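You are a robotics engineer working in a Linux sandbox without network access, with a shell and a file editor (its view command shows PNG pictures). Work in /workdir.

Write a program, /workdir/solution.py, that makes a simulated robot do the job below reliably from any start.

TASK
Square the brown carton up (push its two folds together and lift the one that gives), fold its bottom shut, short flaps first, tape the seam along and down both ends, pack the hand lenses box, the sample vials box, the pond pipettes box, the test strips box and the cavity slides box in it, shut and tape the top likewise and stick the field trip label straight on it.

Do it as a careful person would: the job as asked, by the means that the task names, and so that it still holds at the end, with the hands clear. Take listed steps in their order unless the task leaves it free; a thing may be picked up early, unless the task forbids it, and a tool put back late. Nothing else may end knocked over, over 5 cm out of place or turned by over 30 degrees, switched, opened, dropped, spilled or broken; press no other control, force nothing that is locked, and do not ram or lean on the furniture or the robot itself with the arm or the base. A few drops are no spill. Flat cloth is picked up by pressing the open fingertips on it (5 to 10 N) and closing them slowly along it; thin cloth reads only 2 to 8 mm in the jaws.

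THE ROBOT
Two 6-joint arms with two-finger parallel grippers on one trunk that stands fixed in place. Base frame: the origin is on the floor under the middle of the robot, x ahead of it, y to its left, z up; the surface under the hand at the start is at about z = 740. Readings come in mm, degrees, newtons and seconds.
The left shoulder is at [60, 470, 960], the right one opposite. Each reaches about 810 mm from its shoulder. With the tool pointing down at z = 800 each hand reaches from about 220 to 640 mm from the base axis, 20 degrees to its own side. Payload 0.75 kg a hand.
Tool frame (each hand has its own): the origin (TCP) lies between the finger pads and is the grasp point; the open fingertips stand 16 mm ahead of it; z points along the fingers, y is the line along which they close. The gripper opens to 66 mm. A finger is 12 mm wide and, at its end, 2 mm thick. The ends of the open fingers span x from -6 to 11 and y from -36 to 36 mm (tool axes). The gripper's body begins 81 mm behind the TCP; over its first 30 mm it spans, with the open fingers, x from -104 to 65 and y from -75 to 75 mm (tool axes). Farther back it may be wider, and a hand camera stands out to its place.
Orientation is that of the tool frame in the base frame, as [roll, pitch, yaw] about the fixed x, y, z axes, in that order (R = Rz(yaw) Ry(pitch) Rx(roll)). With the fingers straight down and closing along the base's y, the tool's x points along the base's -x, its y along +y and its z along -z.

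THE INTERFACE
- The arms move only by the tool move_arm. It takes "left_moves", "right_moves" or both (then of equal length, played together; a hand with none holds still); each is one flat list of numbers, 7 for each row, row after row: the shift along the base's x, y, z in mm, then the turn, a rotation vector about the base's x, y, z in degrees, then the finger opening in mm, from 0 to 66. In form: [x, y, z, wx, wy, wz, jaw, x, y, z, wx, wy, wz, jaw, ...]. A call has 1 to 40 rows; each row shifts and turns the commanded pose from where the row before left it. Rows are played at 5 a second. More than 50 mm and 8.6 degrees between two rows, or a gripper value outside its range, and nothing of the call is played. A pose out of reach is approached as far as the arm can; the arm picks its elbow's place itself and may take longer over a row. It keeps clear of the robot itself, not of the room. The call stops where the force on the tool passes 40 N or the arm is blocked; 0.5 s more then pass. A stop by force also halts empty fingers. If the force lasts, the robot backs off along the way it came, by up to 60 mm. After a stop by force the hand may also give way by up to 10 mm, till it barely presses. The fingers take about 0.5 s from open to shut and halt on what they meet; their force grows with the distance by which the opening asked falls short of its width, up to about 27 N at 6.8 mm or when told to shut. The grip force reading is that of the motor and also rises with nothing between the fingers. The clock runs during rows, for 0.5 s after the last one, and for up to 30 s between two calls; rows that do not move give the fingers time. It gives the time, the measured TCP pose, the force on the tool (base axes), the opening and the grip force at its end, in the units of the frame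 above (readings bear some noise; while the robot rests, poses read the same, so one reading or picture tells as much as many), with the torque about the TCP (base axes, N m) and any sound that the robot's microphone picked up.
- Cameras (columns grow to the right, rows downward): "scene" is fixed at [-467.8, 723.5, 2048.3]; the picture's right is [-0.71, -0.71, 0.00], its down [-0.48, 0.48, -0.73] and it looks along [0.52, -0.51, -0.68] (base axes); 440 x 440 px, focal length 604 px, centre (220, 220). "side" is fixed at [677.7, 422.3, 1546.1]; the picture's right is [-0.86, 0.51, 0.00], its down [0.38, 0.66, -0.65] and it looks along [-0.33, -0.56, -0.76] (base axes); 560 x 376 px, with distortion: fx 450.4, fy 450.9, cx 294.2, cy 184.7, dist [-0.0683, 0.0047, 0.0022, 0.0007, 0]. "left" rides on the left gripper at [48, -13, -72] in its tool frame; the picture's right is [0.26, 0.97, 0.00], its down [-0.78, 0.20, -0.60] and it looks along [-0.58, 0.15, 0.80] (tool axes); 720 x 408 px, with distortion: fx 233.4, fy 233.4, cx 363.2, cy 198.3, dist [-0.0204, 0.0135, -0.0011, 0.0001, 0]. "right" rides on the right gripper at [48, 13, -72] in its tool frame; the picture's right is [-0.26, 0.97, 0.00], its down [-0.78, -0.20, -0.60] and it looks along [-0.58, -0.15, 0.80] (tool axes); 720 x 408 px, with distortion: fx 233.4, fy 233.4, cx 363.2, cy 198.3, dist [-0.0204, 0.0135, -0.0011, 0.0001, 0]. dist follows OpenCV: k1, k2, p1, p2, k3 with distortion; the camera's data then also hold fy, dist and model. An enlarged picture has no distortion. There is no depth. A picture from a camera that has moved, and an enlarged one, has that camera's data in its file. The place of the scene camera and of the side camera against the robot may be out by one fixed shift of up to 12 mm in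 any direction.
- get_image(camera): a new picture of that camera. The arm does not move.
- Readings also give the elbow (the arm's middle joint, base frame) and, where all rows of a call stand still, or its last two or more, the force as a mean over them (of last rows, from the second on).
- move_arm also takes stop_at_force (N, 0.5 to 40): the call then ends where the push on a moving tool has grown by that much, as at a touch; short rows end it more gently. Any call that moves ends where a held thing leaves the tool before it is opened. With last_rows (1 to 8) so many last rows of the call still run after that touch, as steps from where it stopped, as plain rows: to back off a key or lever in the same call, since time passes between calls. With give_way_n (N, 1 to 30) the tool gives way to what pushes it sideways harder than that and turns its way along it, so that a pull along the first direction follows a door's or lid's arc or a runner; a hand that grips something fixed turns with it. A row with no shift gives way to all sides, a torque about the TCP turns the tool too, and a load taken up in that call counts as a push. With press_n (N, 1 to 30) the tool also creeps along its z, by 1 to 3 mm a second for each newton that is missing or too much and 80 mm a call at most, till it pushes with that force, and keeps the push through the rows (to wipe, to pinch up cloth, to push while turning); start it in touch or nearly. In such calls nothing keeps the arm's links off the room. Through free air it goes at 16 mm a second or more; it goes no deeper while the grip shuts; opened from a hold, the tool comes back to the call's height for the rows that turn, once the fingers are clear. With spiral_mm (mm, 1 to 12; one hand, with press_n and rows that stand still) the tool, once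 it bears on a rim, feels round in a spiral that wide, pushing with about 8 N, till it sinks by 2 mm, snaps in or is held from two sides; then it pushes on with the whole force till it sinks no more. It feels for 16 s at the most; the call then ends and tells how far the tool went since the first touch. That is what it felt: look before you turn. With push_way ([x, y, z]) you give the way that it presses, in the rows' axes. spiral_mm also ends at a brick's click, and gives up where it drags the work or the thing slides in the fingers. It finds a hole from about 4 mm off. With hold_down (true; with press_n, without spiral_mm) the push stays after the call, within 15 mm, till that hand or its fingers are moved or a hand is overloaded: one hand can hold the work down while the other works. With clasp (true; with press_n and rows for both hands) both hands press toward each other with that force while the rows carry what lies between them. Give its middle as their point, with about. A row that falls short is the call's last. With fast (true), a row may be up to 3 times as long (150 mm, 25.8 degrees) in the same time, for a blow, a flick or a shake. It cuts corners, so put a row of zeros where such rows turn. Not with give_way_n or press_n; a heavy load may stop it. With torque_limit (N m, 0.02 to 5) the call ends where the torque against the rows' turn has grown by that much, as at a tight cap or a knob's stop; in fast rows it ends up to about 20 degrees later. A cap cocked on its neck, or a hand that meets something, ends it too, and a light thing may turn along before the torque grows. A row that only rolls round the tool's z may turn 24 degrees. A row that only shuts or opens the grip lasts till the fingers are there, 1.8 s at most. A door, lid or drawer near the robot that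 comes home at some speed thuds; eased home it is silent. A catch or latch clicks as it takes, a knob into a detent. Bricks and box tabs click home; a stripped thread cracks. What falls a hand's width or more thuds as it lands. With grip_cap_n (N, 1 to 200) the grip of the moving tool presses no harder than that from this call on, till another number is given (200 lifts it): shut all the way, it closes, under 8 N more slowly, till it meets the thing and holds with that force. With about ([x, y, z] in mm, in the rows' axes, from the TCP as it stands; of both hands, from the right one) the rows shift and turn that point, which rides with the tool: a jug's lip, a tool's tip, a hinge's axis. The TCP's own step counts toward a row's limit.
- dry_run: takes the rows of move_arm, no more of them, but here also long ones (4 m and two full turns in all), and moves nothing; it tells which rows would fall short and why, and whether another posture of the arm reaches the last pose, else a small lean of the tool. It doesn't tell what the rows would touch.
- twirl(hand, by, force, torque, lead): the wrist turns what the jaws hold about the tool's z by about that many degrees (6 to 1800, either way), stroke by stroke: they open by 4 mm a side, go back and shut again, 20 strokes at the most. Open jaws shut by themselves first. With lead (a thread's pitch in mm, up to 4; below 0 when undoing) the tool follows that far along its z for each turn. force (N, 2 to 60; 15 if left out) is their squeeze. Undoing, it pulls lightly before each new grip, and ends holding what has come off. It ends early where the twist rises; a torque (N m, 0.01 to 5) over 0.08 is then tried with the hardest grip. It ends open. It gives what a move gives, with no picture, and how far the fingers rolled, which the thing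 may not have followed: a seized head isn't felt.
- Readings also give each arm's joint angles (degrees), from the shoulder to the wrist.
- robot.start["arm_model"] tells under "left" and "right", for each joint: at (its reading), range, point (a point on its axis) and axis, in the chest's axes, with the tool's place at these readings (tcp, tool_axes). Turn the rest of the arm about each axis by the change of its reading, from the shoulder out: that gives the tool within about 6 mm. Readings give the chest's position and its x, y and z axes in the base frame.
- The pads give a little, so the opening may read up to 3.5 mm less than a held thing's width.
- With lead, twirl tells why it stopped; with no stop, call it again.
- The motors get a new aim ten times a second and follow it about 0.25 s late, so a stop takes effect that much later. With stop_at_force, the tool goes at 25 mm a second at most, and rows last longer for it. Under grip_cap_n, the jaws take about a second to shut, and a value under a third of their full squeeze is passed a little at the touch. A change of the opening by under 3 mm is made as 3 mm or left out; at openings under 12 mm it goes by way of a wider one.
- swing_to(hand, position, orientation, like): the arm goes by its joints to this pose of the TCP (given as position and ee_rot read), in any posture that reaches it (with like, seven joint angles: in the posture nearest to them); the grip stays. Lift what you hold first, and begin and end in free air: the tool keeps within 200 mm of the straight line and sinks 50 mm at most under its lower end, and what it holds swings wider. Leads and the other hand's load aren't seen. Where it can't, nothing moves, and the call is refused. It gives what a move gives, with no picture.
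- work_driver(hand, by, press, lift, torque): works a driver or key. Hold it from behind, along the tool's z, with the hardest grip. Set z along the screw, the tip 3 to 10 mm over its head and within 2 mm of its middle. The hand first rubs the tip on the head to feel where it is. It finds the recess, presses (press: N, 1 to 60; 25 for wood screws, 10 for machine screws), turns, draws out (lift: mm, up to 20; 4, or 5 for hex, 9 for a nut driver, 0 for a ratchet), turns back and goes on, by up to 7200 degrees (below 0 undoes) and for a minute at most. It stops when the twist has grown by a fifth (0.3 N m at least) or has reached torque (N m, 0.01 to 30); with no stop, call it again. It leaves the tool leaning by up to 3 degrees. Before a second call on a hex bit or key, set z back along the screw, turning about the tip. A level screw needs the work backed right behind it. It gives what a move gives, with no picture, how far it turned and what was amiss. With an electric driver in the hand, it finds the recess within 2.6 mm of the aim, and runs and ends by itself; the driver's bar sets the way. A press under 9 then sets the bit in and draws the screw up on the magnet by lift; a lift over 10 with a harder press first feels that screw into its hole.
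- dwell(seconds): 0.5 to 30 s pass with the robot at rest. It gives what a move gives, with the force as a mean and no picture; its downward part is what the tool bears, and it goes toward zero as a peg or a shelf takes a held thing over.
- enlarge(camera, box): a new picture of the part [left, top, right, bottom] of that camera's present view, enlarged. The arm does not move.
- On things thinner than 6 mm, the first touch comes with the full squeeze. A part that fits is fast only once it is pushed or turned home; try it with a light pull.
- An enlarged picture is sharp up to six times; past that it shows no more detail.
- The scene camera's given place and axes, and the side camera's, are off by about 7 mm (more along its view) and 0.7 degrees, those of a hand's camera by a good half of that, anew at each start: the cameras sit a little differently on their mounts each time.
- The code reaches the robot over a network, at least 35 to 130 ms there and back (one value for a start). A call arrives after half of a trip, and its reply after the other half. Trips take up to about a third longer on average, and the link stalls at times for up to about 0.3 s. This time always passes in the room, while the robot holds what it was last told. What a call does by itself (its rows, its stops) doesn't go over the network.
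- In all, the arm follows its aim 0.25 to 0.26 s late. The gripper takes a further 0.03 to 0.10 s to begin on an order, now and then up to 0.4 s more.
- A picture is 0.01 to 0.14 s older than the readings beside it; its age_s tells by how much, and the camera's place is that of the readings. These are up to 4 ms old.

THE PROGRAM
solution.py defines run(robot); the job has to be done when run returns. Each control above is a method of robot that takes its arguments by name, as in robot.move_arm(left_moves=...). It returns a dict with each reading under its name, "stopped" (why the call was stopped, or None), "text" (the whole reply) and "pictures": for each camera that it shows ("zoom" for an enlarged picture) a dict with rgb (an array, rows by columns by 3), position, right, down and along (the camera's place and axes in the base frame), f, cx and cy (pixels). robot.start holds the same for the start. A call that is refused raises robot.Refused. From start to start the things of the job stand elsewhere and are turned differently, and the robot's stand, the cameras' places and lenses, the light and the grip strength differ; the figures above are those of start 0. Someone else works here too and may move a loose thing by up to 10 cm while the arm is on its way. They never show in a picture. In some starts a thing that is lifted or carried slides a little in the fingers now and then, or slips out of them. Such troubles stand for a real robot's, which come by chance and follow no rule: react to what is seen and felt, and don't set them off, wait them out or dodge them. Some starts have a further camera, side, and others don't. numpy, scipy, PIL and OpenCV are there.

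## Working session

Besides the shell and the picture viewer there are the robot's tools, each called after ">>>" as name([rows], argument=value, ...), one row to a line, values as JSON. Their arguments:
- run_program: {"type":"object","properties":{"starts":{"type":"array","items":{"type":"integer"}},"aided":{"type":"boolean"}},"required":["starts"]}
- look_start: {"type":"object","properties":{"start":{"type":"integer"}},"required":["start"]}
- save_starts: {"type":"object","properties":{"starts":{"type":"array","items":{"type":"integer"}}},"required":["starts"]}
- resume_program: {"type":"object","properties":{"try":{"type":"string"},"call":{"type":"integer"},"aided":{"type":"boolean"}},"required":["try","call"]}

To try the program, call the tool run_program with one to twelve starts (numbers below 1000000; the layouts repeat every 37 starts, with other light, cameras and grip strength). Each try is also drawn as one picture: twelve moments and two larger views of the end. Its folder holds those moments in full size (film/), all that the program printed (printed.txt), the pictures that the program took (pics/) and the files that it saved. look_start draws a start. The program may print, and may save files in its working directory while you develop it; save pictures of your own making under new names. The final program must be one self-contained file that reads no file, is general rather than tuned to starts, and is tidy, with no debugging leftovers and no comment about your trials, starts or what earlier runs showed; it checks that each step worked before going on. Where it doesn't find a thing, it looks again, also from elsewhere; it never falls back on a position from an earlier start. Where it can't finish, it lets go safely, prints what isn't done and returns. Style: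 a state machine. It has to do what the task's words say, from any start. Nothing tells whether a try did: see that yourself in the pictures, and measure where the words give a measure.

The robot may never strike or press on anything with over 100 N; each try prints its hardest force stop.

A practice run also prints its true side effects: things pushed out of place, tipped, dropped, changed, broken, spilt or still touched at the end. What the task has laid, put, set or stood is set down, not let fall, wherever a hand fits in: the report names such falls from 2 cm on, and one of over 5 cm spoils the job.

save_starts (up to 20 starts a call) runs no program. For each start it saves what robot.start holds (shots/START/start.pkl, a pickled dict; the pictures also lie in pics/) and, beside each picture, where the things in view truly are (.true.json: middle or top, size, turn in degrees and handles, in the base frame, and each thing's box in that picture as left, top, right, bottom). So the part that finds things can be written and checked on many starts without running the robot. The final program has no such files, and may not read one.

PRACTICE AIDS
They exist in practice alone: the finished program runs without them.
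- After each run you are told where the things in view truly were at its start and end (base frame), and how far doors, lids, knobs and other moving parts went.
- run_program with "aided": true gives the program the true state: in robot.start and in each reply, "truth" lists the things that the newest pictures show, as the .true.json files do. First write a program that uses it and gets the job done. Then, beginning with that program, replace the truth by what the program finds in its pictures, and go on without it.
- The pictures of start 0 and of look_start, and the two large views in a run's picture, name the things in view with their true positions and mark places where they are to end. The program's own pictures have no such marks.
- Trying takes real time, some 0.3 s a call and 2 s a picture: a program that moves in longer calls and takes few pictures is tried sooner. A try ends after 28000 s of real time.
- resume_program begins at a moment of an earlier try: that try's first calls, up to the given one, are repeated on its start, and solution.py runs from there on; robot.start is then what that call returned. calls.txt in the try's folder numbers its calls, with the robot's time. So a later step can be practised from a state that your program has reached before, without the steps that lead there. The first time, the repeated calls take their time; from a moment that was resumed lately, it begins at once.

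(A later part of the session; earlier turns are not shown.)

```bash
cd /workdir; cat src/worker.py src/moves.py src/model.py
```

```text
OTHER = dict(zip(HANDS, HANDS[::-1]))
FEEDER = (-62, -27, -80), (62, 96, 1)


class Worker:
    """Knows where the things are, looks for them, and moves the arms among them."""

    def __init__(self, rig, eyes):
        self.rig, self.eyes = rig, eyes
        self.carton, self.boxes, self.gun, self.label, self.edge = None, {}, None, None, None
        self.load, self.exits, self.busy = {}, {}, set()

    def box_blocks(self, *left_out):
        return [block(T, -BOXES[name] / 2, BOXES[name] / 2) for name, T in self.boxes.items() if name not in left_out]

    def things(self, *left_out):
        """The fixed and the loose things as obstacles."""
        blocks = FIXTURES + self.box_blocks(*left_out)
        if self.carton and "carton" not in left_out:
            blocks += self.carton.blocks()
        if self.gun is not None and "gun" not in left_out:
            blocks += [block(self.gun, *part) for part in GUN_PARTS]
        if self.label is not None:
            blocks.append(block(self.label, *FEEDER))
            if "label" not in left_out:
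                blocks += moved(LABEL_WHOLE, self.label)
        return blocks

    def go(self, hand, joints, jaw=None, without=()):
        arm, other = self.rig.arms[hand], self.rig.arms[OTHER[hand]]
        blocks = self.things(*without) + arm_blocks(other.hand, other.joints, other.width)
        on_tool = np.vstack([hand_skin(max(arm.width, jaw or 0)), self.load.get(hand, np.zeros((0, 3)))])
        way = find_way(hand, arm.goal_joints, joints, on_tool, blocks)
        arm.jaw = arm.jaw if jaw is None else float(jaw)
        self.rig.sweep({hand: way})

    def begin(self, hand, poses, jaw=None, without=()):
        """Brings a hand through free air to the first of these poses, in a posture that serves for all of them."""
        joints, spare = best_posture(hand, poses)
        if spare < -2:
            raise Trouble(f"the {hand} arm cannot reach {poses[0][:3, 3].round()}")
        self.go(hand, joints, jaw, without)

    def park(self, *hands):
        for hand in hands:
            if np.abs(self.rig.arms[hand].goal_joints - PARKED[hand]).max() > 3:
                self.go(hand, PARKED[hand])

    def look_out(self, hand, T):
        """Brings a hand to a pose that keeps well clear of everything, if it does."""
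        joints, spare = best_posture(hand, [T])
        other = self.rig.arms[OTHER[hand]]
        blocks = self.things() + arm_blocks(other.hand, other.joints, other.width)
        if spare < 3 or clearance(arm_skin(hand, joints, hand_skin(OPEN)), blocks) < 40:
            return False
        with contextlib.suppress(Trouble):
            self.go(hand, joints, OPEN)
            return True
        return False

    def find(self, name, finder, point, size, fresh=True):
        """What a finder makes of pictures from here or, failing that, from elsewhere."""
        if fresh:
            self.eyes.glance(point, size)
        found = finder()
        nearer = sorted(set(HANDS) - self.busy, key=lambda hand: np.linalg.norm(point - SHOULDER[hand]))
        outlooks = [(hand, T, point) for pair in zip(*(lookouts(hand, point) for hand in nearer)) for hand, T in zip(nearer, pair)]
        outlooks += [(hand, T, at) for hand in nearer for y in (150, 480) for at in [vec(420, SIDE[hand] * y, TABLE)]
                     for T in itertools.islice(lookouts(hand, at), 0, None, 3)]
        for hand, T, at in outlooks:
            if found is None and self.look_out(hand, T):
                log("   lookout", name, hand)  # dev
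                self.eyes.glance(at, size + 300, keep=True)
                found = finder()
        if found is None:
            raise Trouble(f"the {name} is not to be seen")
        return found

    def find_carton(self, guess, **doubts):
        self.carton = guess
        self.carton = self.find("carton", lambda: self.eyes.carton(guess, **doubts), guess.pose[:3, 3], 480)

    def measure_carton(self, guess=None, **doubts):
        """Measures the carton as well as can be while the hands stay where they are; gives its rim frame."""
        guess = guess or self.carton
        self.eyes.glance(guess.pose[:3, 3], 480)
        self.carton = self.eyes.carton(guess, doubt=5.0, **doubts) or guess
        return self.carton.rim

    def confirm_carton(self, **doubts):
        """Looks again before the hands touch the carton; gives its rim frame."""
        distance, turn = gap(self.carton.rim, self.measure_carton(**doubts))
        if distance > 14 or turn > 6:
            raise Trouble("the carton is not where it was")
        return self.carton.rim

    def find_box(self, name, fresh=True):
        guess = self.boxes.get(name)
        hiding = self.carton.blocks() + self.box_blocks(name)
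        point = vec(400, 150, TABLE) if guess is None else guess[:3, 3]
        self.boxes[name] = self.find(name + " box", lambda: self.eyes.box(name, guess, hiding), point, 260, fresh)

    def find_level(self, kind, guess, fresh=True):
        point = np.append(np.mean(ANYWHERE[kind], axis=0), TABLE) if guess is None else guess[:3, 3]
        return self.find(kind, lambda: self.eyes.level_thing(kind, guess), point, {"gun": 400, "label": 200}[kind], fresh)

    def leave(self, hand):
        """Takes a hand out of the work by the way that was noted when it went in: jaw openings, each with its poses."""
        for jaw, poses in self.exits.pop(hand, ()):
            if jaw != self.rig.arms[hand].jaw:
                self.rig.grip(hand, jaw)
            self.rig.move(**{hand: poses}, step=10)

    def draw_back(self, hand):
        """Opens a hand a little and takes it away from the work: back along its fingers, unless they lie flat, and up."""
        arm = self.rig.arms[hand]
        with contextlib.suppress(Trouble):
            self.leave(hand)
        if arm.jaw < 10 and arm.width > 1:
            self.rig.grip(hand, min(arm.width + 14, OPEN), grip_cap_n=FULL_GRIP_N)
        flat = arm.width < 1 and arm.pose[2, 2] > -0.55
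        for shift in (40 * Z if flat else 10 * Z - 50 * arm.pose[:3, 2], 70 * Z):
            if clearance(apply(arm.pose, hand_skin(arm.width)), self.things()) < 40:
                with contextlib.suppress(Trouble):
                    self.rig.move(**{hand: [arm.pose, shifted(arm.pose, shift)]}, step=12)
        arm.restart()


BOX_GRIP_N, GUN_SWING_N, FULL_GRIP_N, LABEL_JAW = 12, 15, 200, 32.0


def pushing(hand, T, force, point=FINGERTIP):
    """The command with which the hand stands at T and exerts this force at a point of its tool frame."""
    return loaded(hand, T, (np.asarray(force, float), apply(T, point)))


def on_flat_carton(F, z=0.0, force=0.0):
    """The open right fingertips, upright on the middle of the flat carton whose foot frame is F."""
    return pushing("right", F @ placed(frame(-Z, x=-Y), FINGERTIP, (82, 0, 2 * CARD + 2 + z)), -force * Z)


def chisel(hand, F, u, z, force=(0, 0, 0)):
    """A fingertip set against a fold of the lying carton, whose foot frame is F."""
    axes, tip = (aimed(0, 55, -90), FINGERTIP) if hand == "left" else (aimed(180, 55, 90), FINGERTIP - Y * OPEN / 2)
    return pushing(hand, F @ placed(axes, tip, (u, -25, z)), F[:3, :3] @ force, tip)


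def raised_fold(F, angle, push=0.0, bend=0.0, off=0.0):
    """The right fingertip in the fold that gives, at this angle of the end wall, pushing toward the other fold."""
    out, onward = rot(Y, -angle) @ X, rot(Y, -angle) @ Z
    u, _, z = vec(LONG / 2, 0, CARD) + out * (SHORT + off)
    toward = -unit(X * LONG + out * SHORT) if not bend else -out
    return chisel("right", F, u, z, toward * push + onward * bend)


def clasp(hand, C, grip, dip=0.0, force=0.0, off=0.0):
    """Both fingertips on an end wall of the carton, whose middle frame is C; grip is their place and roll."""
    v, w, roll = grip
    inward = -SIDE[hand] * X
    axes = rot(Z, SIDE[hand] * dip) @ frame(inward, x=Y * roll)
    T = C @ placed(axes, FINGERTIP, vec(0, v, w) - inward * (LONG / 2 + CARD + off))
    return pushing(hand, T, C[:3, :3] @ inward * force)


def on_flap_top(B, angle, radius=50.0):
    """The right jaws round the free edge of the upper left short flap; B is the rim frame."""
    return B @ pose(rot(Y, angle), (-LONG / 2 - 2, 0, -CARD)) @ placed(frame(-Z, x=-Y), FINGERTIP, (0, 0, radius))


def on_left_flap(B, angle, off=0.0, force=0.0):
    """The left fingertips on the outer face of the upper left short flap."""
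    flap = rot(Y, angle)
    at = vec(-LONG / 2 - 2, 0, -CARD) + flap @ vec(-2 - off, 0, 46)
    axes = aimed(0, np.interp(angle, [-50, 0, 90], [15, 25, 42]))
    return pushing("left", B @ placed(axes, FINGERTIP, at), B[:3, :3] @ flap @ X * force)


def wedge(B, u, z, force=(0, 0, 0), w=19.0, lean=5.0):
    """The open right fingers, upright between the short flaps, with the right tip at this place."""
    tip = FINGERTIP - Y * OPEN / 2
    return pushing("right", B @ placed(rot(X, -lean) @ frame(-Z, x=-Y), tip, (u, w, z)), B[:3, :3] @ force, tip)


def on_right_flap(B, angle, w, off=0.0, force=0.0):
    """The right tip of the wedge on the upper right short flap: on its free edge while that leans outward."""
    flap = rot(Y, -angle)
    point = vec(2 + off, 0, FLAP if angle < 0 else FLAP - 16)
    u, _, z = vec(LONG / 2 + 2, 0, -CARD - 18 * (angle < 0)) + flap @ point
    return wedge(B, u, z, rot(Y, -max(angle, 0)) @ X * -force, w)


def on_near_flap(B, angle, off=0.0, force=0.0):
    """The edge of the left fingers on the outer face of the near long flap."""
    flap, edge = rot(X, -angle), FINGERTIP + 5 * X
    at = vec(0, -SHORT / 2 - 2, 0) + flap @ vec(-50, -2 - off, 58)
    return pushing("left", B @ placed(frame(heading(0, 45), x=Y), edge, at), B[:3, :3] @ flap @ Y * force, edge)


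def on_long_flap(hand, B, angle, u=84.0, radius=52.0):
    """The jaws round the side edge of an upper long flap: the left hand's is the near one, the right hand's the far one."""
    hinge = B @ pose(rot(Z, 90 - 90 * SIDE[hand])) @ pose(rot(X, angle), (0, SHORT / 2 + 2, 0))
    return hinge @ placed(aimed(180, 15, 180), FINGERTIP, (u, 0, radius))


def holding_down(B, w, z=0.0, force=(0, 0, 0)):
    """The shut left fingers, lying flat on the shut flaps: across the seam, or beside it."""
    u, yaw, dip = (-2, 70, 22.5) if w > 0 else (-25, 28, 20)
    T = B @ placed(aimed(yaw, dip, 90), FINGERTIP, (u, w, CARD / 2 + 25 - dip + z))
    return pushing("left", T, B[:3, :3] @ force, vec(5, 0, -25))


def bracing(B, off=0.0, z=0.0, force=0.0):
    """The shut left fingers against the middle of the left wall."""
    T = B @ placed(aimed(0, 22), FINGERTIP, (-LONG / 2 - CARD - off, 0, z - 36))
    return pushing("left", T, B[:3, :3] @ X * force)


def gun_in_hand(swing, pitch=0.0, twist=0.0, along=0.0, across=0.0):
    """The gun's pose in the tool frame: with a swing of -90 as it is picked up, with none along the fingers."""
    axes = frame(-Z, x=-X) @ rot(Z, pitch) @ rot(X, twist)
    return pose(rot(Y, 90 + swing), PINCH) @ placed(axes, GUN_GRIP - (along, 0, 12 + across), (0, 0, 0))


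def gun_on_seam(B, u, z, rake):
    """The gun with its roller's middle at this place in the plane of the seam and its handle `rake` above level."""
    return B @ placed(frame(Y, x=rot(Y, -rake) @ -X), GUN_ROLLER, (u, 0, z))


def holding_gun(G, hold, force):
    """The hand that has the gun at G while its roller exerts this force; the gun gives a little in the jaws."""
    roller, middle, pivot = apply(G, [GUN_ROLLER, GUN_MASS_AT, GUN_GRIP])
    torque = G[:3, 2] @ (np.cross(roller - pivot, -force) + np.cross(middle - pivot, -GUN_WEIGHT * Z)) / 1000
    pitch = np.sign(torque) * np.interp(abs(torque), [0, 0.55, 0.85, 2.0], [0, 2.0, 5.8, 6.5])
    return G @ pose(None, GUN_GRIP) @ pose(rot(Z, -pitch)) @ pose(None, -GUN_GRIP) @ inverse(hold)


def carrying_gun(G, hold, force):
    """The command that brings the soft arm to that pose."""
    roller, middle = apply(G, [GUN_ROLLER, GUN_MASS_AT])
    return loaded("right", holding_gun(G, hold, force), (GUN_WEIGHT * Z, middle), (force, roller))


def lifting_gun(G, angle, lean=0.0, lift=0.0, back=0.0):
    """The right hand on the handle of the gun that lies at G, raised about its nose by this angle and then lifted."""
    T = G @ inverse(gun_in_hand(-90))
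    pinch = apply(G @ pose(rot(Y, angle), GUN_NOSE), apply(inverse(G) @ T, PINCH) - GUN_NOSE)
    return placed(rot(G[:3, 1], -lean) @ T[:3, :3], PINCH, pinch + lift * Z - back * G[:3, 0])


def in_flap(B, side, angle, force=0.0, lift=0.0):
    """A fingertip on the inner face of an upper flap that leans outward by this angle; the hand and its command."""
    hand, out, hinge, axes = {"left": ("left", -X, (-LONG / 2, 0, -CARD), aimed(10, 65)),
                              "right": ("right", X, (LONG / 2, 0, -CARD), aimed(170, 65)),
                              "near": ("left", -Y, (-25, -SHORT / 2, 0), aimed(35, 58)),
                              "far": ("right", Y, (-25, SHORT / 2, 0), aimed(200, 70))}[side]
    flap = rot(np.cross(Z, out), angle)
    return pushing(hand, B @ placed(axes, FINGERTIP, hinge + flap @ Z * 48 + Z * lift), B[:3, :3] @ flap @ out * force)


def box_grips(size, upright=False):
    """Ways to take a box, the plainest first: the tool in the box's frame before and after the jaws have squared it."""
    def tool(twist, tip, lean, turn):
        axes = rot(Z, twist) @ rot(Y, lean) @ rot(X, tip) @ frame(-Z, x=X) @ rot(Z, turn)
        return placed(axes, FINGERTIP, (0, 0, size[2] / 2 - 14))

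    ways = itertools.product((0, -12, 12, -24, 24), (0, -7, 7, -14, 14), (0, -15, 15, -30, 30, -42, 42), (0, 180))
    for twist, tip, lean, turn in sorted(ways, key=lambda w: abs(w[0]) / 6 + abs(w[1]) / 4 + abs(w[2]) / 15):
        if upright and (tip or lean) or size[1] / np.cos(np.radians(twist)) + abs(twist) / 5 > 59:
            continue
        yield tool(twist, tip, lean, turn), tool(0, 0, lean, turn)


def box_pushes(T, size):
    """Ways of the shut left fingers that turn the box at T by a push on a long side, the shortest turn first."""
    out = heading(bearing("left", T[:3, 3]))
    across = T[:3, 1] * np.sign(T[:3, 1] @ out)
    farther = T[:3, 0] * np.sign(T[:3, 0] @ out)
    for most, along, dip, swerve in itertools.product((65, 35), (farther, -farther), (55, 47, 40), (0, 18, -18)):
        pivot, axis = T[:3, 3] - 0.2 * size[0] * along, np.cross(along, across)
        arm = (0.7 * size[0] - 14) * along - size[1] / 2 * across
        angle = np.clip(np.degrees(np.arccos(along @ out)) - 20, 20, most)
        tips = [pivot + arm - 16 * across + 50 * Z, pivot + arm - 16 * across]
        tips += [pivot + rot(axis, a) @ arm for a in np.linspace(0, angle, 5)]
        yield [placed(aimed(bearing("left", at) + swerve, dip, 90), FINGERTIP, at) for at in tips + [tips[-1] - 15 * out + 50 * Z]]


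def packed(B, name):
    """The place of a box in the carton whose rim frame is B."""
    u, w, floor = PACKING[name]
    return B @ pose(rot(Z, 90), (u, w, floor - WALL + BOXES[name][2] / 2))


def label_grips():
    """Ways to pinch the label's free end, the plainest first: how far that is bent up, and the tool in its frame."""
    ways = itertools.product((30, 38, 46, 54, 62), (0, 15, -15, 30, -30, 45, -45), (90, -90))
    for dip, swerve, roll in sorted(ways, key=lambda way: abs(way[0] - 44) / 8 + abs(way[1]) / 12):
        yield dip, placed(aimed(90 + swerve, 0, roll), FINGERTIP, LABEL_PINCH)


def label_place(B, hand, w):
    """Where the label is to lie, with its pinched end toward this hand's side; B is the rim frame."""
    return B @ pose(rot(Z, 90 * SIDE[hand]), (0, w, CARD / 2 + 0.5))


def round_label(L, grip, back=0.0):
    """The open jaws round the free end of the label at L."""
    return placed(holding_label(L, grip)[:3, :3], FINGERTIP + back * Z, apply(L, LABEL_PINCH))


def holding_label(L, grip, height=0.0, back=0.0):
    """The hand on the bent-up end of the label, whose bend is so high over its place L and whose far end over its own."""
    dip, pinch = grip
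    length = LABEL_HALF[1] - LABEL_BEND[1]
    drawn = length - np.sqrt(length ** 2 - min(height, length * np.sin(np.radians(dip + 6))) ** 2)
    return L @ placed(rot(X, -dip), LABEL_BEND, LABEL_BEND + (0, drawn - back, height)) @ pinch


def on_label(hand, L, y, z=0.0, force=0.0):
    """The shut fingers on the middle line of the label at L, coming from this hand's side."""
    T = placed(aimed(bearing(hand, L[:3, 3]) + 10 * SIDE[hand], 46, 90), FINGERTIP, apply(L, (0, y, z + 1)))
    return pushing(hand, T, -force * Z)


def lookouts(hand, point):
    """Poses from which a hand's camera has a point in sight beside the fingers."""
    for turn, dip, far in ((0, 60, 260), (30, 80, 260), (-30, 45, 300), (0, 40, 380)):
        yield placed(aimed(bearing(hand, point) + turn, dip), (-40, 0, far), point)


def facing_end_wall(hand, B):
    """The hand with its camera on the end wall of its own side and on the seam."""
    return B @ pose(rot(Z, 90 - 90 * SIDE[hand])) @ placed(aimed(180, 48), (48, 13 * SIDE[hand], -72), (260, 0, 70))


WALL, FLAP, CARD = 91.0, 70.0, 4.0
LONG, SHORT = 210.0, 140.0
BOXES = {"hand lenses": vec(86, 52, 32), "sample vials": vec(80, 54, 34), "pond pipettes": vec(104, 38, 28),
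         "test strips": vec(78, 40, 26), "cavity slides": vec(82, 32, 22)}
PACKING = {"hand lenses": (-41, 0, 6), "sample vials": (30, 0, 6), "pond pipettes": (-1, -4, 39),
           "test strips": (-53, -16, 38), "cavity slides": (48, -16, 40)}
GUN_PARTS = [((-153, -30, -14), (-15, -6, 14)), ((-16, -50, -29), (93, 63, 29)), ((90, -63, -29), (154, -10, 29))]
GUN_SKIN = np.vstack([skin(*part) for part in GUN_PARTS])
GUN_GRIP, GUN_ROLLER, GUN_NOSE = vec(-78, -18, 0), vec(142, -51, 1), vec(154, 0, -29)
GUN_MASS_AT, GUN_WEIGHT, ROLLER_RADIUS = vec(15, -5, 0), 6.0, 12.0
ROLLER_END, ROLLER_TOP = LONG / 2 + CARD + ROLLER_RADIUS, CARD / 2 + ROLLER_RADIUS
FINGERTIP = vec(5, 0, 16.5)
PINCH = vec(5, 0, 12)
LABEL_HALF, LABEL_BEND, LABEL_PINCH = vec(32, 50, 0.2), vec(0, -17, 0), vec(0, -37, 0)
MAT = TABLE + 1.0
SIDES = ("front", "right", "back", "left")


class Carton:
    """The carton: u runs along its front wall, v toward its top flaps, w toward its back wall."""

    ROLL = {"lying": 0.0, "bottom up": -90.0, "upright": 90.0}

    def __init__(self, stance, x, y, yaw, opening=90.0, bottom=(0, 0, 0, 0), top=(0, 0, 0, 0)):
        self.stance, self.x, self.y, self.yaw, self.opening = stance, x, y, yaw, opening
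        self.flaps = {"bottom": np.array(bottom, float), "top": np.array(top, float)}

    def but(self, **changes):
        return Carton(**{**dict(stance=self.stance, x=self.x, y=self.y, yaw=self.yaw, opening=self.opening),
                         **self.flaps, **changes})

    def with_flaps(self, angles):
        return self.but(**{self.end: angles})

    @property
    def end(self):
        """Which end is the upper one."""
        return "top" if self.stance == "upright" else "bottom"

    @property
    def order(self):
        """Which of the upper flaps are the near, the far, the left and the right one."""
        return [2, 0, 3, 1] if self.stance == "upright" else [0, 2, 3, 1]

    @property
    def upper(self):
        return dict(zip(("near", "far", "left", "right"), self.flaps[self.end][self.order]))

    @property
    def shut(self):
        return min(self.upper["near"], self.upper["far"]) > 60

    def folded(self, **angles):
        """The carton with some of its upper flaps at other angles."""
        return self.with_flaps(np.array(list({**self.upper, **angles}.values()))[np.argsort(self.order)])

    @property
    def pose(self):
        """The frame in the middle of the four walls."""
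        height = {"lying": CARD + SHORT / 2 * np.sin(np.radians(self.opening)),
                  "bottom up": WALL / 2 + FLAP + 2, "upright": WALL / 2 + 2}[self.stance]
        return pose(rot(Z, self.yaw) @ rot(X, self.ROLL[self.stance]), (self.x, self.y, MAT + height))

    @property
    def rim(self):
        """The level frame between the hinges of the upper long flaps: x along the seam, y away from the robot."""
        return pose(rot(Z, self.yaw), self.pose[:3, 3] + Z * WALL / 2)

    @property
    def foot(self):
        """The level frame under the middle of the front wall of the lying carton."""
        return pose(rot(Z, self.yaw), vec(self.x, self.y, MAT)) @ pose(None, -X * self.slant[0] / 2)

    @property
    def slant(self):
        return rot(Y, -self.opening) @ X * SHORT

    def panels(self):
        """Each wall and flap by name, as a frame and two corners of a box in it."""
        corner, C, panels = -(X * LONG + self.slant) / 2, self.pose, {}
        for k, (side, edge) in enumerate(zip(SIDES, (X * LONG, self.slant, -X * LONG, -self.slant))):
            along, half = unit(edge), np.linalg.norm(edge) / 2
            W = C @ pose(np.column_stack([along, Y, np.cross(along, Y)]), corner + edge / 2)
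            reach = WALL / 2 - CARD * (k % 2)
            panels[side] = W, (-half, -reach, -CARD), (half, reach, 0)
            for end, sign in (("bottom", -1), ("top", 1)):
                hinge = W @ pose(rot(X, sign * self.flaps[end][k]), (0, sign * reach, -CARD / 2))
                panels[side, end] = (hinge, (3 - half, min(0, sign * FLAP), -CARD / 2),
                                     (half - 3, max(0, sign * FLAP), CARD / 2))
            corner = corner + edge
        return panels

    def corners(self):
        return np.vstack([apply(T, list(itertools.product(*zip(low, high)))) for T, low, high in self.panels().values()])

    def blocks(self):
        """The carton as obstacles: the walls with all between them, and each flap."""
        half = vec(LONG + abs(self.slant[0]), WALL, self.slant[2]) / 2 + (CARD, 0, CARD)
        flaps = [block(T, np.subtract(low, 2), np.add(high, 2)) for name, (T, low, high) in self.panels().items() if name not in SIDES]
        return [block(self.pose, -half, half)] + flaps
```

```bash
cd /workdir; cat src/eyes.py src/dev.py
```

```text
ANYWHERE = {"carton": ((150, -450), (640, 100)), "box": ((170, -420), (760, 480)),
            "gun": ((220, -780), (620, -330)), "label": ((400, -300), (800, 200))}


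def round_about(point, reach=150):
    return np.asarray(point[:2]) - reach, np.asarray(point[:2]) + reach


class Eyes:
    """Finds the things in the pictures that were last taken. A finder gives None for what does not show."""

    def __init__(self, rig):
        self.rig, self.seen, self.casts, self.fixes = rig, [], {}, {}
        self.lenses = {camera: View(picture, rig.arms.get(camera)) for camera, picture in rig.robot.start["pictures"].items()}

    def look(self, camera, point=None, size=0.0):
        """A new picture: all of it, or a ball of this size round a point, enlarged. None if that is out of sight."""
        lens, box = self.lenses[camera], None
        if camera in HANDS:
            arm = self.rig.arms[camera]
            lens.read_joints = arm.read_joints
            lens.correct(arm.offsets, arm.mount)
        if point is not None:
            middle, radius = lens.project(point), max(size / 2 * lens.f / np.linalg.norm(point - lens.eye), 30)
            box = np.clip([*(middle - radius), *(middle + radius)], 0, (lens.width, lens.height) * 2)
            if min(box[2:] - box[:2]) < min(radius * 0.6, 100):
                return None
        view = self.rig.look(camera, None if camera in HANDS and (point is None or radius > 90) else box)
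        view.cast, view.place = self.casts.get(camera, view.cast), self.fixes.get(camera, HERE) @ view.place
        return view

    def glance(self, point, size, keep=False):
        """New pictures of a ball from all cameras whose places are known."""
        views = [self.look(camera, point, size) for camera in (*HANDS, *self.fixes)]
        self.seen = self.seen * keep + [view for view in views if view]

    def calibrate_hands(self):
        misses = calibrate(self.rig, self.seen)
        log("   cal", len(misses), np.median(misses), np.mean(misses < 1))  # dev
        if np.mean(misses < 1.0) < 0.6:
            raise Trouble("the hand cameras' pictures do not agree")
        for hand in HANDS:
            self.casts[hand] = colour_cast([view for view in self.seen if view.hand == hand])
        for view in self.seen:
            view.cast, view.paints = self.casts[view.hand], {}

    def calibrate_fixed(self, parts, points):
        """Finds the true places of the fixed cameras from known things, which lie round these points."""
        for camera, lens in self.lenses.items():
            views = [] if camera in HANDS else [view for point in points for view in [self.look(camera, point, 560)] if view]
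            if not views:
                continue
            self.casts[camera] = colour_cast(views)
            for view in views:
                view.cast, view.doubt = self.casts[camera], 0.1

            def error(numbers):
                return pose(from_rotvec(numbers[:3] / 20), lens.eye + numbers[3:]) @ pose(None, -lens.eye)

            def shape(numbers):
                return [(name, moved(own, error(numbers)), moved(hiding, error(numbers))) for name, own, hiding in parts]

            fit = Fit(views, shape, np.zeros(6), (14, 14, 14, 10, 10, 10), 55.0)
            log("   fixed", camera, fit.numbers, fit.hits, round(fit.share, 2), fit.doubts)  # dev
            if fit.hits > 150 and fit.share > 0.4:
                self.fixes[camera] = inverse(error(fit.numbers))

    def mat(self, carton):
        at, _ = search(self.seen, [("mat", MAT, MAT_TOP, 1.0)], [0], (100, -600), (760, 300))
        fit = fit_level(self.seen, [("mat", MAT_TOP, [])], level(*at, MAT - 0.5), (30, 30, 1, 0.3), 30, panel_blocks(carton))
        log("   mat", fit.numbers, fit.hits, round(fit.share, 2), fit.doubts)  # dev
        return fit.pose if fit.hits > 60 and fit.doubts[0] < 3 else None

    def first_good(self, fits, hits, share, doubt):
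        """The first of these fits that has met enough of its outline to be sure of its place."""
        for fit in fits:
            self.last = fit  # dev
            if fit.hits >= hits and fit.share >= share and fit.doubts[:3].max() <= doubt:
                return fit
        return None

    def carton(self, guess, anywhere=False, opening=4.0, flaps=8.0, doubt=1.6):
        """The carton near the guess; opening and flaps tell by how many degrees those may be out."""
        flaps *= guess.stance != "lying"
        how = dict(opening=opening * (guess.opening > 10 or opening > 10), flaps=np.full(4, flaps))

        def refined(fit):
            other = likeliest_flaps(self.seen, fit.carton) if flaps > 20 else fit.carton
            return fit if other is fit.carton else max(fit, fit_carton(self.seen, other, **how), key=lambda fit: fit.score)

        def fits():
            if not anywhere:
                yield refined(fit_carton(self.seen, guess, **how))
            yaws = np.arange(-150, -29, 5) if anywhere else guess.yaw + np.arange(-40, 41, 5)
            region = ANYWHERE["carton"] if anywhere else round_about((guess.x, guess.y))
            yield refined(fit_carton(self.seen, search_carton(self.seen, guess, *region, yaws), 32.0, **how))

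        fit = self.first_good(fits(), 40, 0.55, doubt)
        return fit and fit.carton

    def box(self, name, guess, hiding):
        def fits():
            if guess is not None:
                yield fit_box(self.seen, name, guess, hiding, trust=3.0)
            taken = list(hiding)
            for region in ([] if guess is None else [round_about(guess[:2, 3])]) + [ANYWHERE["box"]] * 3:
                T = search_box(self.seen, name, *region, taken)
                yield fit_box(self.seen, name, T, hiding)
                taken.append(block(T, -BOXES[name] / 2, BOXES[name] / 2))

        fit = self.first_good(fits(), 25, 0.55, 2.5)
        return fit and fit.pose

    def level_thing(self, kind, guess):
        """The gun or the label as it lies."""
        looks, seek, spread = {"gun": (GUN_LOOKS, search_gun, 1.0), "label": (LABEL_LOOKS, search_label, 1.5)}[kind]

        def fits():
            if guess is not None:
                yield fit_level(self.seen, looks, guess, (20, 20, 15, spread))
            yield fit_level(self.seen, looks, seek(self.seen, *ANYWHERE[kind]), (20, 20, 15, spread))

        fit = self.first_good(fits(), 40, 0.33 if kind == "label" else 0.4, 2.0)
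        return fit and (level(*fit.numbers) if kind == "label" else fit.pose)

    def gun_in_hand(self, guess, unsure=False):
        """The numbers of how the gun hangs in the right jaws."""
        tool = self.rig.right.pose
        self.glance(apply(tool, (20, 0, 100)), 380)
        starts = [np.add(guess, (by, 0, 0, 0, 0)) for by in ((0, -12, 12, -26, -42) if unsure else (0,))]
        spread = (12, 4, 2, 6, 3) if unsure else (3, 4, 1, 3, 1.5)
        fits = [fit_gun_in_hand(self.seen, tool, start, spread, 20.0 if unsure else 12.0) for start in starts]
        fit = self.first_good(sorted(fits, key=lambda fit: -fit.hits), 40, 0.35, 2.5)
        return fit and fit.numbers

    def box_in_hand(self, hand, name, held):
        """The tool's pose in the frame of the box that it holds."""
        view = self.look(hand)
        self.seen = [view]
        fit = self.first_good([fit_box_in_hand(self.seen, name, view.tool @ inverse(held))], 15, 0.5, 6.0)
        return fit and inverse(fit.pose) @ view.tool

    def label_in_hand(self, hand, pinch):
        """The tool's pose in the frame of the label that it holds."""
        tool = self.rig.arms[hand].pose
        fit = self.first_good([fit_label_in_hand([view for view in self.seen if view.hand != hand], tool @ inverse(pinch))],
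                              25, 0.22, 3.0)
        return fit and inverse(fit.pose) @ tool

    def label_at(self, L):
        """The label, if it lies flat near L."""
        fit = self.first_good([fit_level(self.seen, LABEL_LOOKS, L, (12, 12, 8, 1.0))], 40, 0.36, 2.0)
        return fit and fit.pose

    def bare_places(self, carton):
        """Which parts of the seam show no tape."""
        B, end, top = carton.rim, LONG / 2 + CARD + 0.5, CARD / 2 + 0.5
        solid = [block(B, (1.5 - end, -SHORT / 2 - 3, -WALL), (end - 1.5, SHORT / 2 + 3, top - 1))]
        steps = np.linspace(-1, 1, 5)[:, None]
        stretches = [("the seam", vec(u, 0, top) + 8 * steps * X) for u in range(-90, 91, 10)]
        stretches += [(f"the {hand} wall", vec(SIDE[hand] * end, 0, z) + 4 * steps * Z) for hand in HANDS for z in (-14, -24, -34)]
        shown = [max(band_shows(view, apply(B, points), B[:3, 1], solid) for view in self.seen) for _, points in stretches]
        log("   tape", *[round(100 * v) for v in shown])  # dev
        return sorted({name for (name, _), share in zip(stretches, shown) if share < 0.075})

    def box_shows(self, name, T):
        """Whether the top of a box is seen at T."""
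        top = [(x, y, 1) for x in np.linspace(-0.8, 0.8, 9) for y in (-0.3, 0.1, 0.5, 0.8)]
        shares = [cover([view], name, apply(T, BOXES[name] / 2 * top)) for view in self.seen]
        log("   shows", name, *[np.sum(share * weight) / max(weight.sum(), 6) for share, weight in shares])  # dev
        return any(np.sum(share * weight) > 0.4 * max(weight.sum(), 6) for share, weight in shares)


import os,pickle,time,json,sys
np.set_printoptions(precision=1,suppress=True,linewidth=220)
LOG=open('log.txt','w',buffering=1); DEV={}
def log(*a,**k): print(*[round(float(x),2) if isinstance(x,(float,np.floating)) else x for x in a],file=LOG,**k)
def things(r):
    t=r['truth']
    if isinstance(t,dict): t=t['things']
    return {x['name'].replace('brown carton ',''):x for x in t}
class DevRig(Rig):
    quiet=True
    def __init__(s,robot):
        robot.start.setdefault('pictures',{}); super().__init__(robot); s.n=0; s.truth=things(robot.start) if robot.start.get('truth') else {}; s.fresh={}; s.reply={}
    def call(s,name,**k):
        s.n+=1; r=super().call(name,**k); s.reply=r
        if name=='move_arm': s.fresh={}
        if r.get('truth'): s.truth.update(things(r)); s.fresh.update(things(r))
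        if name=='move_arm':
            hs=[h for h in HANDS if h+'_moves' in k]
            extra=[f'{a}={v}' for a,v in r.items() if not (a=='heard' and DEV.get('trace')) and not a.startswith(('left_','right_','chest','text','time_s','pictures','stopped','truth')) and 'joints allow' not in a and 'stops so far' not in a]
            if not s.quiet or r['stopped'] or extra: log(s.n,'t%.0f'%r['time_s'],*[f"{h[0]} p{a.pose[:3,3]} e{a.pose[:3,3]-a.goal[:3,3]} F{a.force.round()} w{a.width}" for h in hs for a in [s.arms[h]]],r['stopped'] or '',*extra)
        return r
def flat(v): return {k:x for k,x in v.__dict__.items() if k!='paints'}
def asview(d):
    v=View.__new__(View); v.__dict__.update(cast=np.zeros(2),doubt=.8 if d.get("hand") else 1.5); v.__dict__.update(d); v.paints={}; return v
def ascarton(d):
    if d is None: return None
    c=Carton.__new__(Carton); c.__dict__.update(d); return c
def true_carton(T,guess):
    from scipy.optimize import least_squares
    fl={e:[T.get(f'{k} {e} flap',{}).get('now',a) for k,a in zip(SIDES,guess.flaps[e])] for e in ('bottom','top')}
    op=[T[k+' wall']['now'] if k!='back' else 180-T[k+' wall']['now'] for k in SIDES[1:] if k+' wall' in T]
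    c=guess.but(opening=np.mean(op) if op else guess.opening,**fl)
    def miss(p):
        r=[]
        for k,(W,lo,hi) in c.but(x=p[0],y=p[1],yaw=p[2]).panels().items():
            n='brown carton' if k=='front' else k+' wall' if isinstance(k,str) else f'{k[0]} {k[1]} flap'
            if n in T: r.append(apply(W,(np.array(lo)+hi)/2)-T[n]['centre'])
        return np.ravel(r)
    if len(miss([0,0,0]))<6: return None,0
    f=least_squares(miss,[c.x,c.y,c.yaw]); return c.but(x=f.x[0],y=f.x[1],yaw=f.x[2]),np.abs(f.fun).max()
class DevEyes(Eyes):
    gauge=np.eye(4)
    def look(s,camera,point=None,size=0.):
        v=super().look(camera,point,size)
        if v: v.n=s.rig.n; v.cam=camera; pickle.dump(flat(v),open(f'pics/v{v.n:04d}.pkl','wb'))
        return v
    def T(s):
        G=s.gauge; out={}
        for k,t in s.rig.fresh.items():
            t=dict(t); out[k]=t
            if 'centre' in t: t['centre']=apply(G,t['centre'])
            if 'yaw' in t: t['yaw']+=yaw_of(G)
            if 'handles' in t: t['handles']=apply(G,t['handles'])
        return out
    def q(s,kind,*a):
        f=s.last; pickle.dump((kind,a,[v.n for v in s.seen],s.T()),open(f'pics/q{s.rig.n:04d}_{len(os.listdir("pics"))}.pkl','wb'))
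        return f'#{s.rig.n} '+''.join(v.cam[:2] if not v.hand else v.cam[0].upper() for v in s.seen[-6:])+f' {f.hits} {f.share:.2f} d{f.doubts[:3].max():.1f}'
    def carton(s,guess,**k):
        c=super().carton(guess,**k); tag=s.q('carton',dict(guess.__dict__),k); t,res=true_carton(s.T(),c or guess); F=lambda c:np.round(list(c.upper.values())).astype(int)
        log('   C',tag,*([c.stance[:2],vec(c.x,c.y,c.yaw,c.opening),F(c)] if c else ['NONE']),*(['| err',vec(c.x-t.x,c.y-t.y,c.yaw-t.yaw,c.opening-t.opening),F(t)] if c and t else ['| true',vec(t.x,t.y,t.yaw,t.opening),F(t)] if t else []),'res %.0f'%res if res>5 else '')
        return c
    def lv(s,name,T,tag,per):
        t=s.T().get(name) or (s.rig.truth.get(name) if s.gauge is DevEyes.gauge else None)
        if t and T is not None: s.pairs=getattr(s,'pairs',[])+[(vec(*t['centre']),T[:3,3])]
        log('   '+name[:12],tag,'NONE' if T is None else vec(*T[:3,3],yaw_of(T)),*(['| err',vec(*(T[:3,3]-t['centre']),wrap(yaw_of(T)-t['yaw'],per)),'tilt %s'%t['tilt'] if t.get('tilt') else ''] if t and T is not None else ['| true',t['centre'],t['yaw'],t.get('tilt')] if t else []))
        return T
    def box(s,name,guess,hiding):
        T=super().box(name,guess,hiding); return s.lv(name+' box',T,s.q('box',name,guess,hiding),180)
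    def level_thing(s,kind,guess):
        T=super().level_thing(kind,guess); return s.lv({'gun':'red tape gun','label':'field trip label'}[kind],T,s.q(kind,guess),360)
    def calibrate_fixed(s,parts,points):
        if getattr(s,'pairs',None):
            a,b=(np.array(x)[:,:2] for x in zip(*s.pairs)); A,B=a-a.mean(0),b-b.mean(0); R=rot(Z,np.degrees(np.arctan2((A[:,0]*B[:,1]-A[:,1]*B[:,0]).sum(),(A*B).sum())))
            s.gauge=pose(R,np.append(b.mean(0)-R[:2,:2]@a.mean(0),0)); log('   gauge',yaw_of(s.gauge),apply(s.gauge,(350,-160,0))-(350,-160,0))
        pickle.dump((parts,points),open('pics/parts.pkl','wb')); super().calibrate_fixed(parts,points)
    def true_gun(s):
        t=s.T().get('red tape gun')
        if not t: return None
        I=inverse(s.rig.right.pose); c=apply(I,t['centre']); d=c-apply(I,t['handles'][0])
        sw=np.degrees(np.arctan2(d[0],d[2])); p=np.degrees(np.arcsin(d[1]/np.linalg.norm(d)))-10.4
        return sw,p,pose(gun_in_hand(sw,p)[:3,:3],c)
    def gun_in_hand(s,guess,unsure=False):
        n=super().gun_in_hand(guess,unsure); tag=s.q('hang',guess,unsure,s.rig.right.pose); t=s.true_gun()
        log('   hang',tag,n,*(['| true',vec(*t[:2]),'roller err',apply(gun_in_hand(*n),GUN_ROLLER)-apply(t[2],GUN_ROLLER)] if t and n is not None else [])); return n
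    def box_in_hand(s,hand,name,held):
        H=super().box_in_hand(hand,name,held); tag=s.q('held',hand,name,held,s.rig.arms[hand].pose); t=s.T().get(name+' box'); P=s.rig.arms[hand].pose
        log('   held',tag,'NONE' if H is None else vec(*apply(held@inverse(H),(0,0,0)),*rotvec((held@inverse(H))[:3,:3])),*(['| true',apply(held@inverse(P),t['centre']),t.get('tilt')] if t else [])); return H
    def label_in_hand(s,hand,pinch):
        H=super().label_in_hand(hand,pinch); log('   label held',s.q('lheld',hand,pinch,s.rig.arms[hand].pose),s.last.numbers); return H
    def label_at(s,L):
        T=super().label_at(L); return s.lv('field trip label',T,s.q('lat',L),360)
    def bare_places(s,c):
        s.q('tape',dict(c.__dict__)); return super().bare_places(c)
def side(job,P,size):
    e=job.eyes; return next(filter(None,(e.look(c,np.array(P,float),size) for c in ('side','scene') if c in e.lenses)),None)
def peek(job,size=400,always=False):
    if (DEV.get('peek') or always) and job.carton:
        side(job,job.carton.pose[:3,3]+30*Z,size); T=job.eyes.T(); ab=lambda k:''.join(w[0].upper() if w!='bottom' else 'b' for w in k.split()[:2]).replace('T','t').replace('W','w')
        log('   PEEK',job.rig.n,' '.join(f"{ab(k)}={v['now']:.0f}" for k,v in sorted(T.items()) if 'now' in v),*[f"{k[:4]}{apply(inverse(job.carton.rim),T[k+' box']['centre'])}t{T[k+' box']['tilt']}" for k in job.packed if k+' box' in T])
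def trace_gun(job,stop,B):
    if not DEV.get('trace'): log(*[round(float(x)) for x in stop[:2]])
    if DEV.get('trace'):
        a=job.rig.right; side(job,B[:3,3],700); c,res=true_carton(job.eyes.T(),job.carton); side(job,apply(a.pose,(20,0,140)),330); t=job.eyes.true_gun(); I=inverse(c.rim if c and res<6 else B)
        log(job.rig.n,*[round(float(x)) for x in stop[:4]],'w',a.width,*(['true',vec(*t[:2]),apply(I@a.pose@t[2],GUN_ROLLER)] if t else []),*(['C',vec(*apply(inverse(B),c.rim[:3,3])[:2],c.yaw-yaw_of(B),c.opening),'%.0f'%res] if c else []),*job.rig.sounds[DEV.get('heard',0):]); DEV['heard']=len(job.rig.sounds)
def peek_box(job,hand,name,pick):
    if DEV.get('box'):
        a=job.rig.arms[hand]; job.eyes.look(hand); side(job,pick[:3,3],120); t=job.eyes.T().get(name+' box',{})
        log('   BOX',job.rig.n,'w',a.width,'e',a.pose[:3,3]-pick[:3,3],'F',a.force,'q',a.joints,*(['in tool',apply(inverse(a.pose),t['centre']),t['yaw'],t['tilt']] if t else []))
def peek_label(job,hand):
    if DEV.get('label',1):
        a=job.rig.arms[hand]; side(job,apply(a.pose,(0,0,40)),230); t=job.eyes.T().get('field trip label',{})
        log('   LABEL',job.rig.n,'w',a.width,'tip',apply(a.pose,FINGERTIP),'e',a.pose[:3,3]-a.goal[:3,3],*([t['centre'],'yaw %.0f'%t['yaw'],'tilt',t['tilt'],t['foot_top_z']] if t else []),*job.rig.sounds); job.rig.sounds.clear()
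class Stop(BaseException): pass
def failed(job,state,trouble):
    log('!! TROUBLE',state,job.rig.n,trouble); peek(job,560,True)
    if DEV.get('halt') is not None and sum(job.tries.values())>=DEV['halt']: raise Stop
def mark(job,state):
    g,e=job.rig,job.eyes; log('==',state,g.n,'t%.0f'%g.reply.get('time_s',0))
    if g.n==DEV.get('loaded'): return
    pickle.dump(dict(arms={h:dict(a.__dict__) for h,a in g.arms.items()},n=g.n,truth=g.truth,state=state,job={k:v for k,v in job.__dict__.items() if k not in('rig','eyes','carton')},carton=job.carton and dict(job.carton.__dict__),
        eyes=dict(casts=e.casts,fixes=e.fixes,gauge=e.gauge),lenses={c:{**flat(v),'rgb':None} for c,v in e.lenses.items()}),open(f'state_{g.n}.pkl','wb'))
    if state==DEV.get('stop'): raise Stop
def start(robot,run=None,n=None,state=None,quiet=True,**dev):
    DEV.update(dev); os.makedirs('pics',exist_ok=True); g=DevRig(robot); g.quiet=quiet; e=DevEyes(g); job=Job(g,e)
    if run:
        d=pickle.load(open(f'/workdir/runs/{run}/state_{n}.pkl','rb')); g.n=DEV['loaded']=n; g.truth=d['truth']
        for h in HANDS: g.arms[h].__dict__.update(d['arms'][h])
        job.__dict__.update(d['job']); job.tries.clear(); job.carton=ascarton(d['carton']); e.__dict__.update(d['eyes']); e.lenses={c:asview(v) for c,v in d['lenses'].items()}; state=state or d['state']
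    return job,state or 'survey'
def play(job,state):
    try: job.run(state)
    except Stop: pass
```

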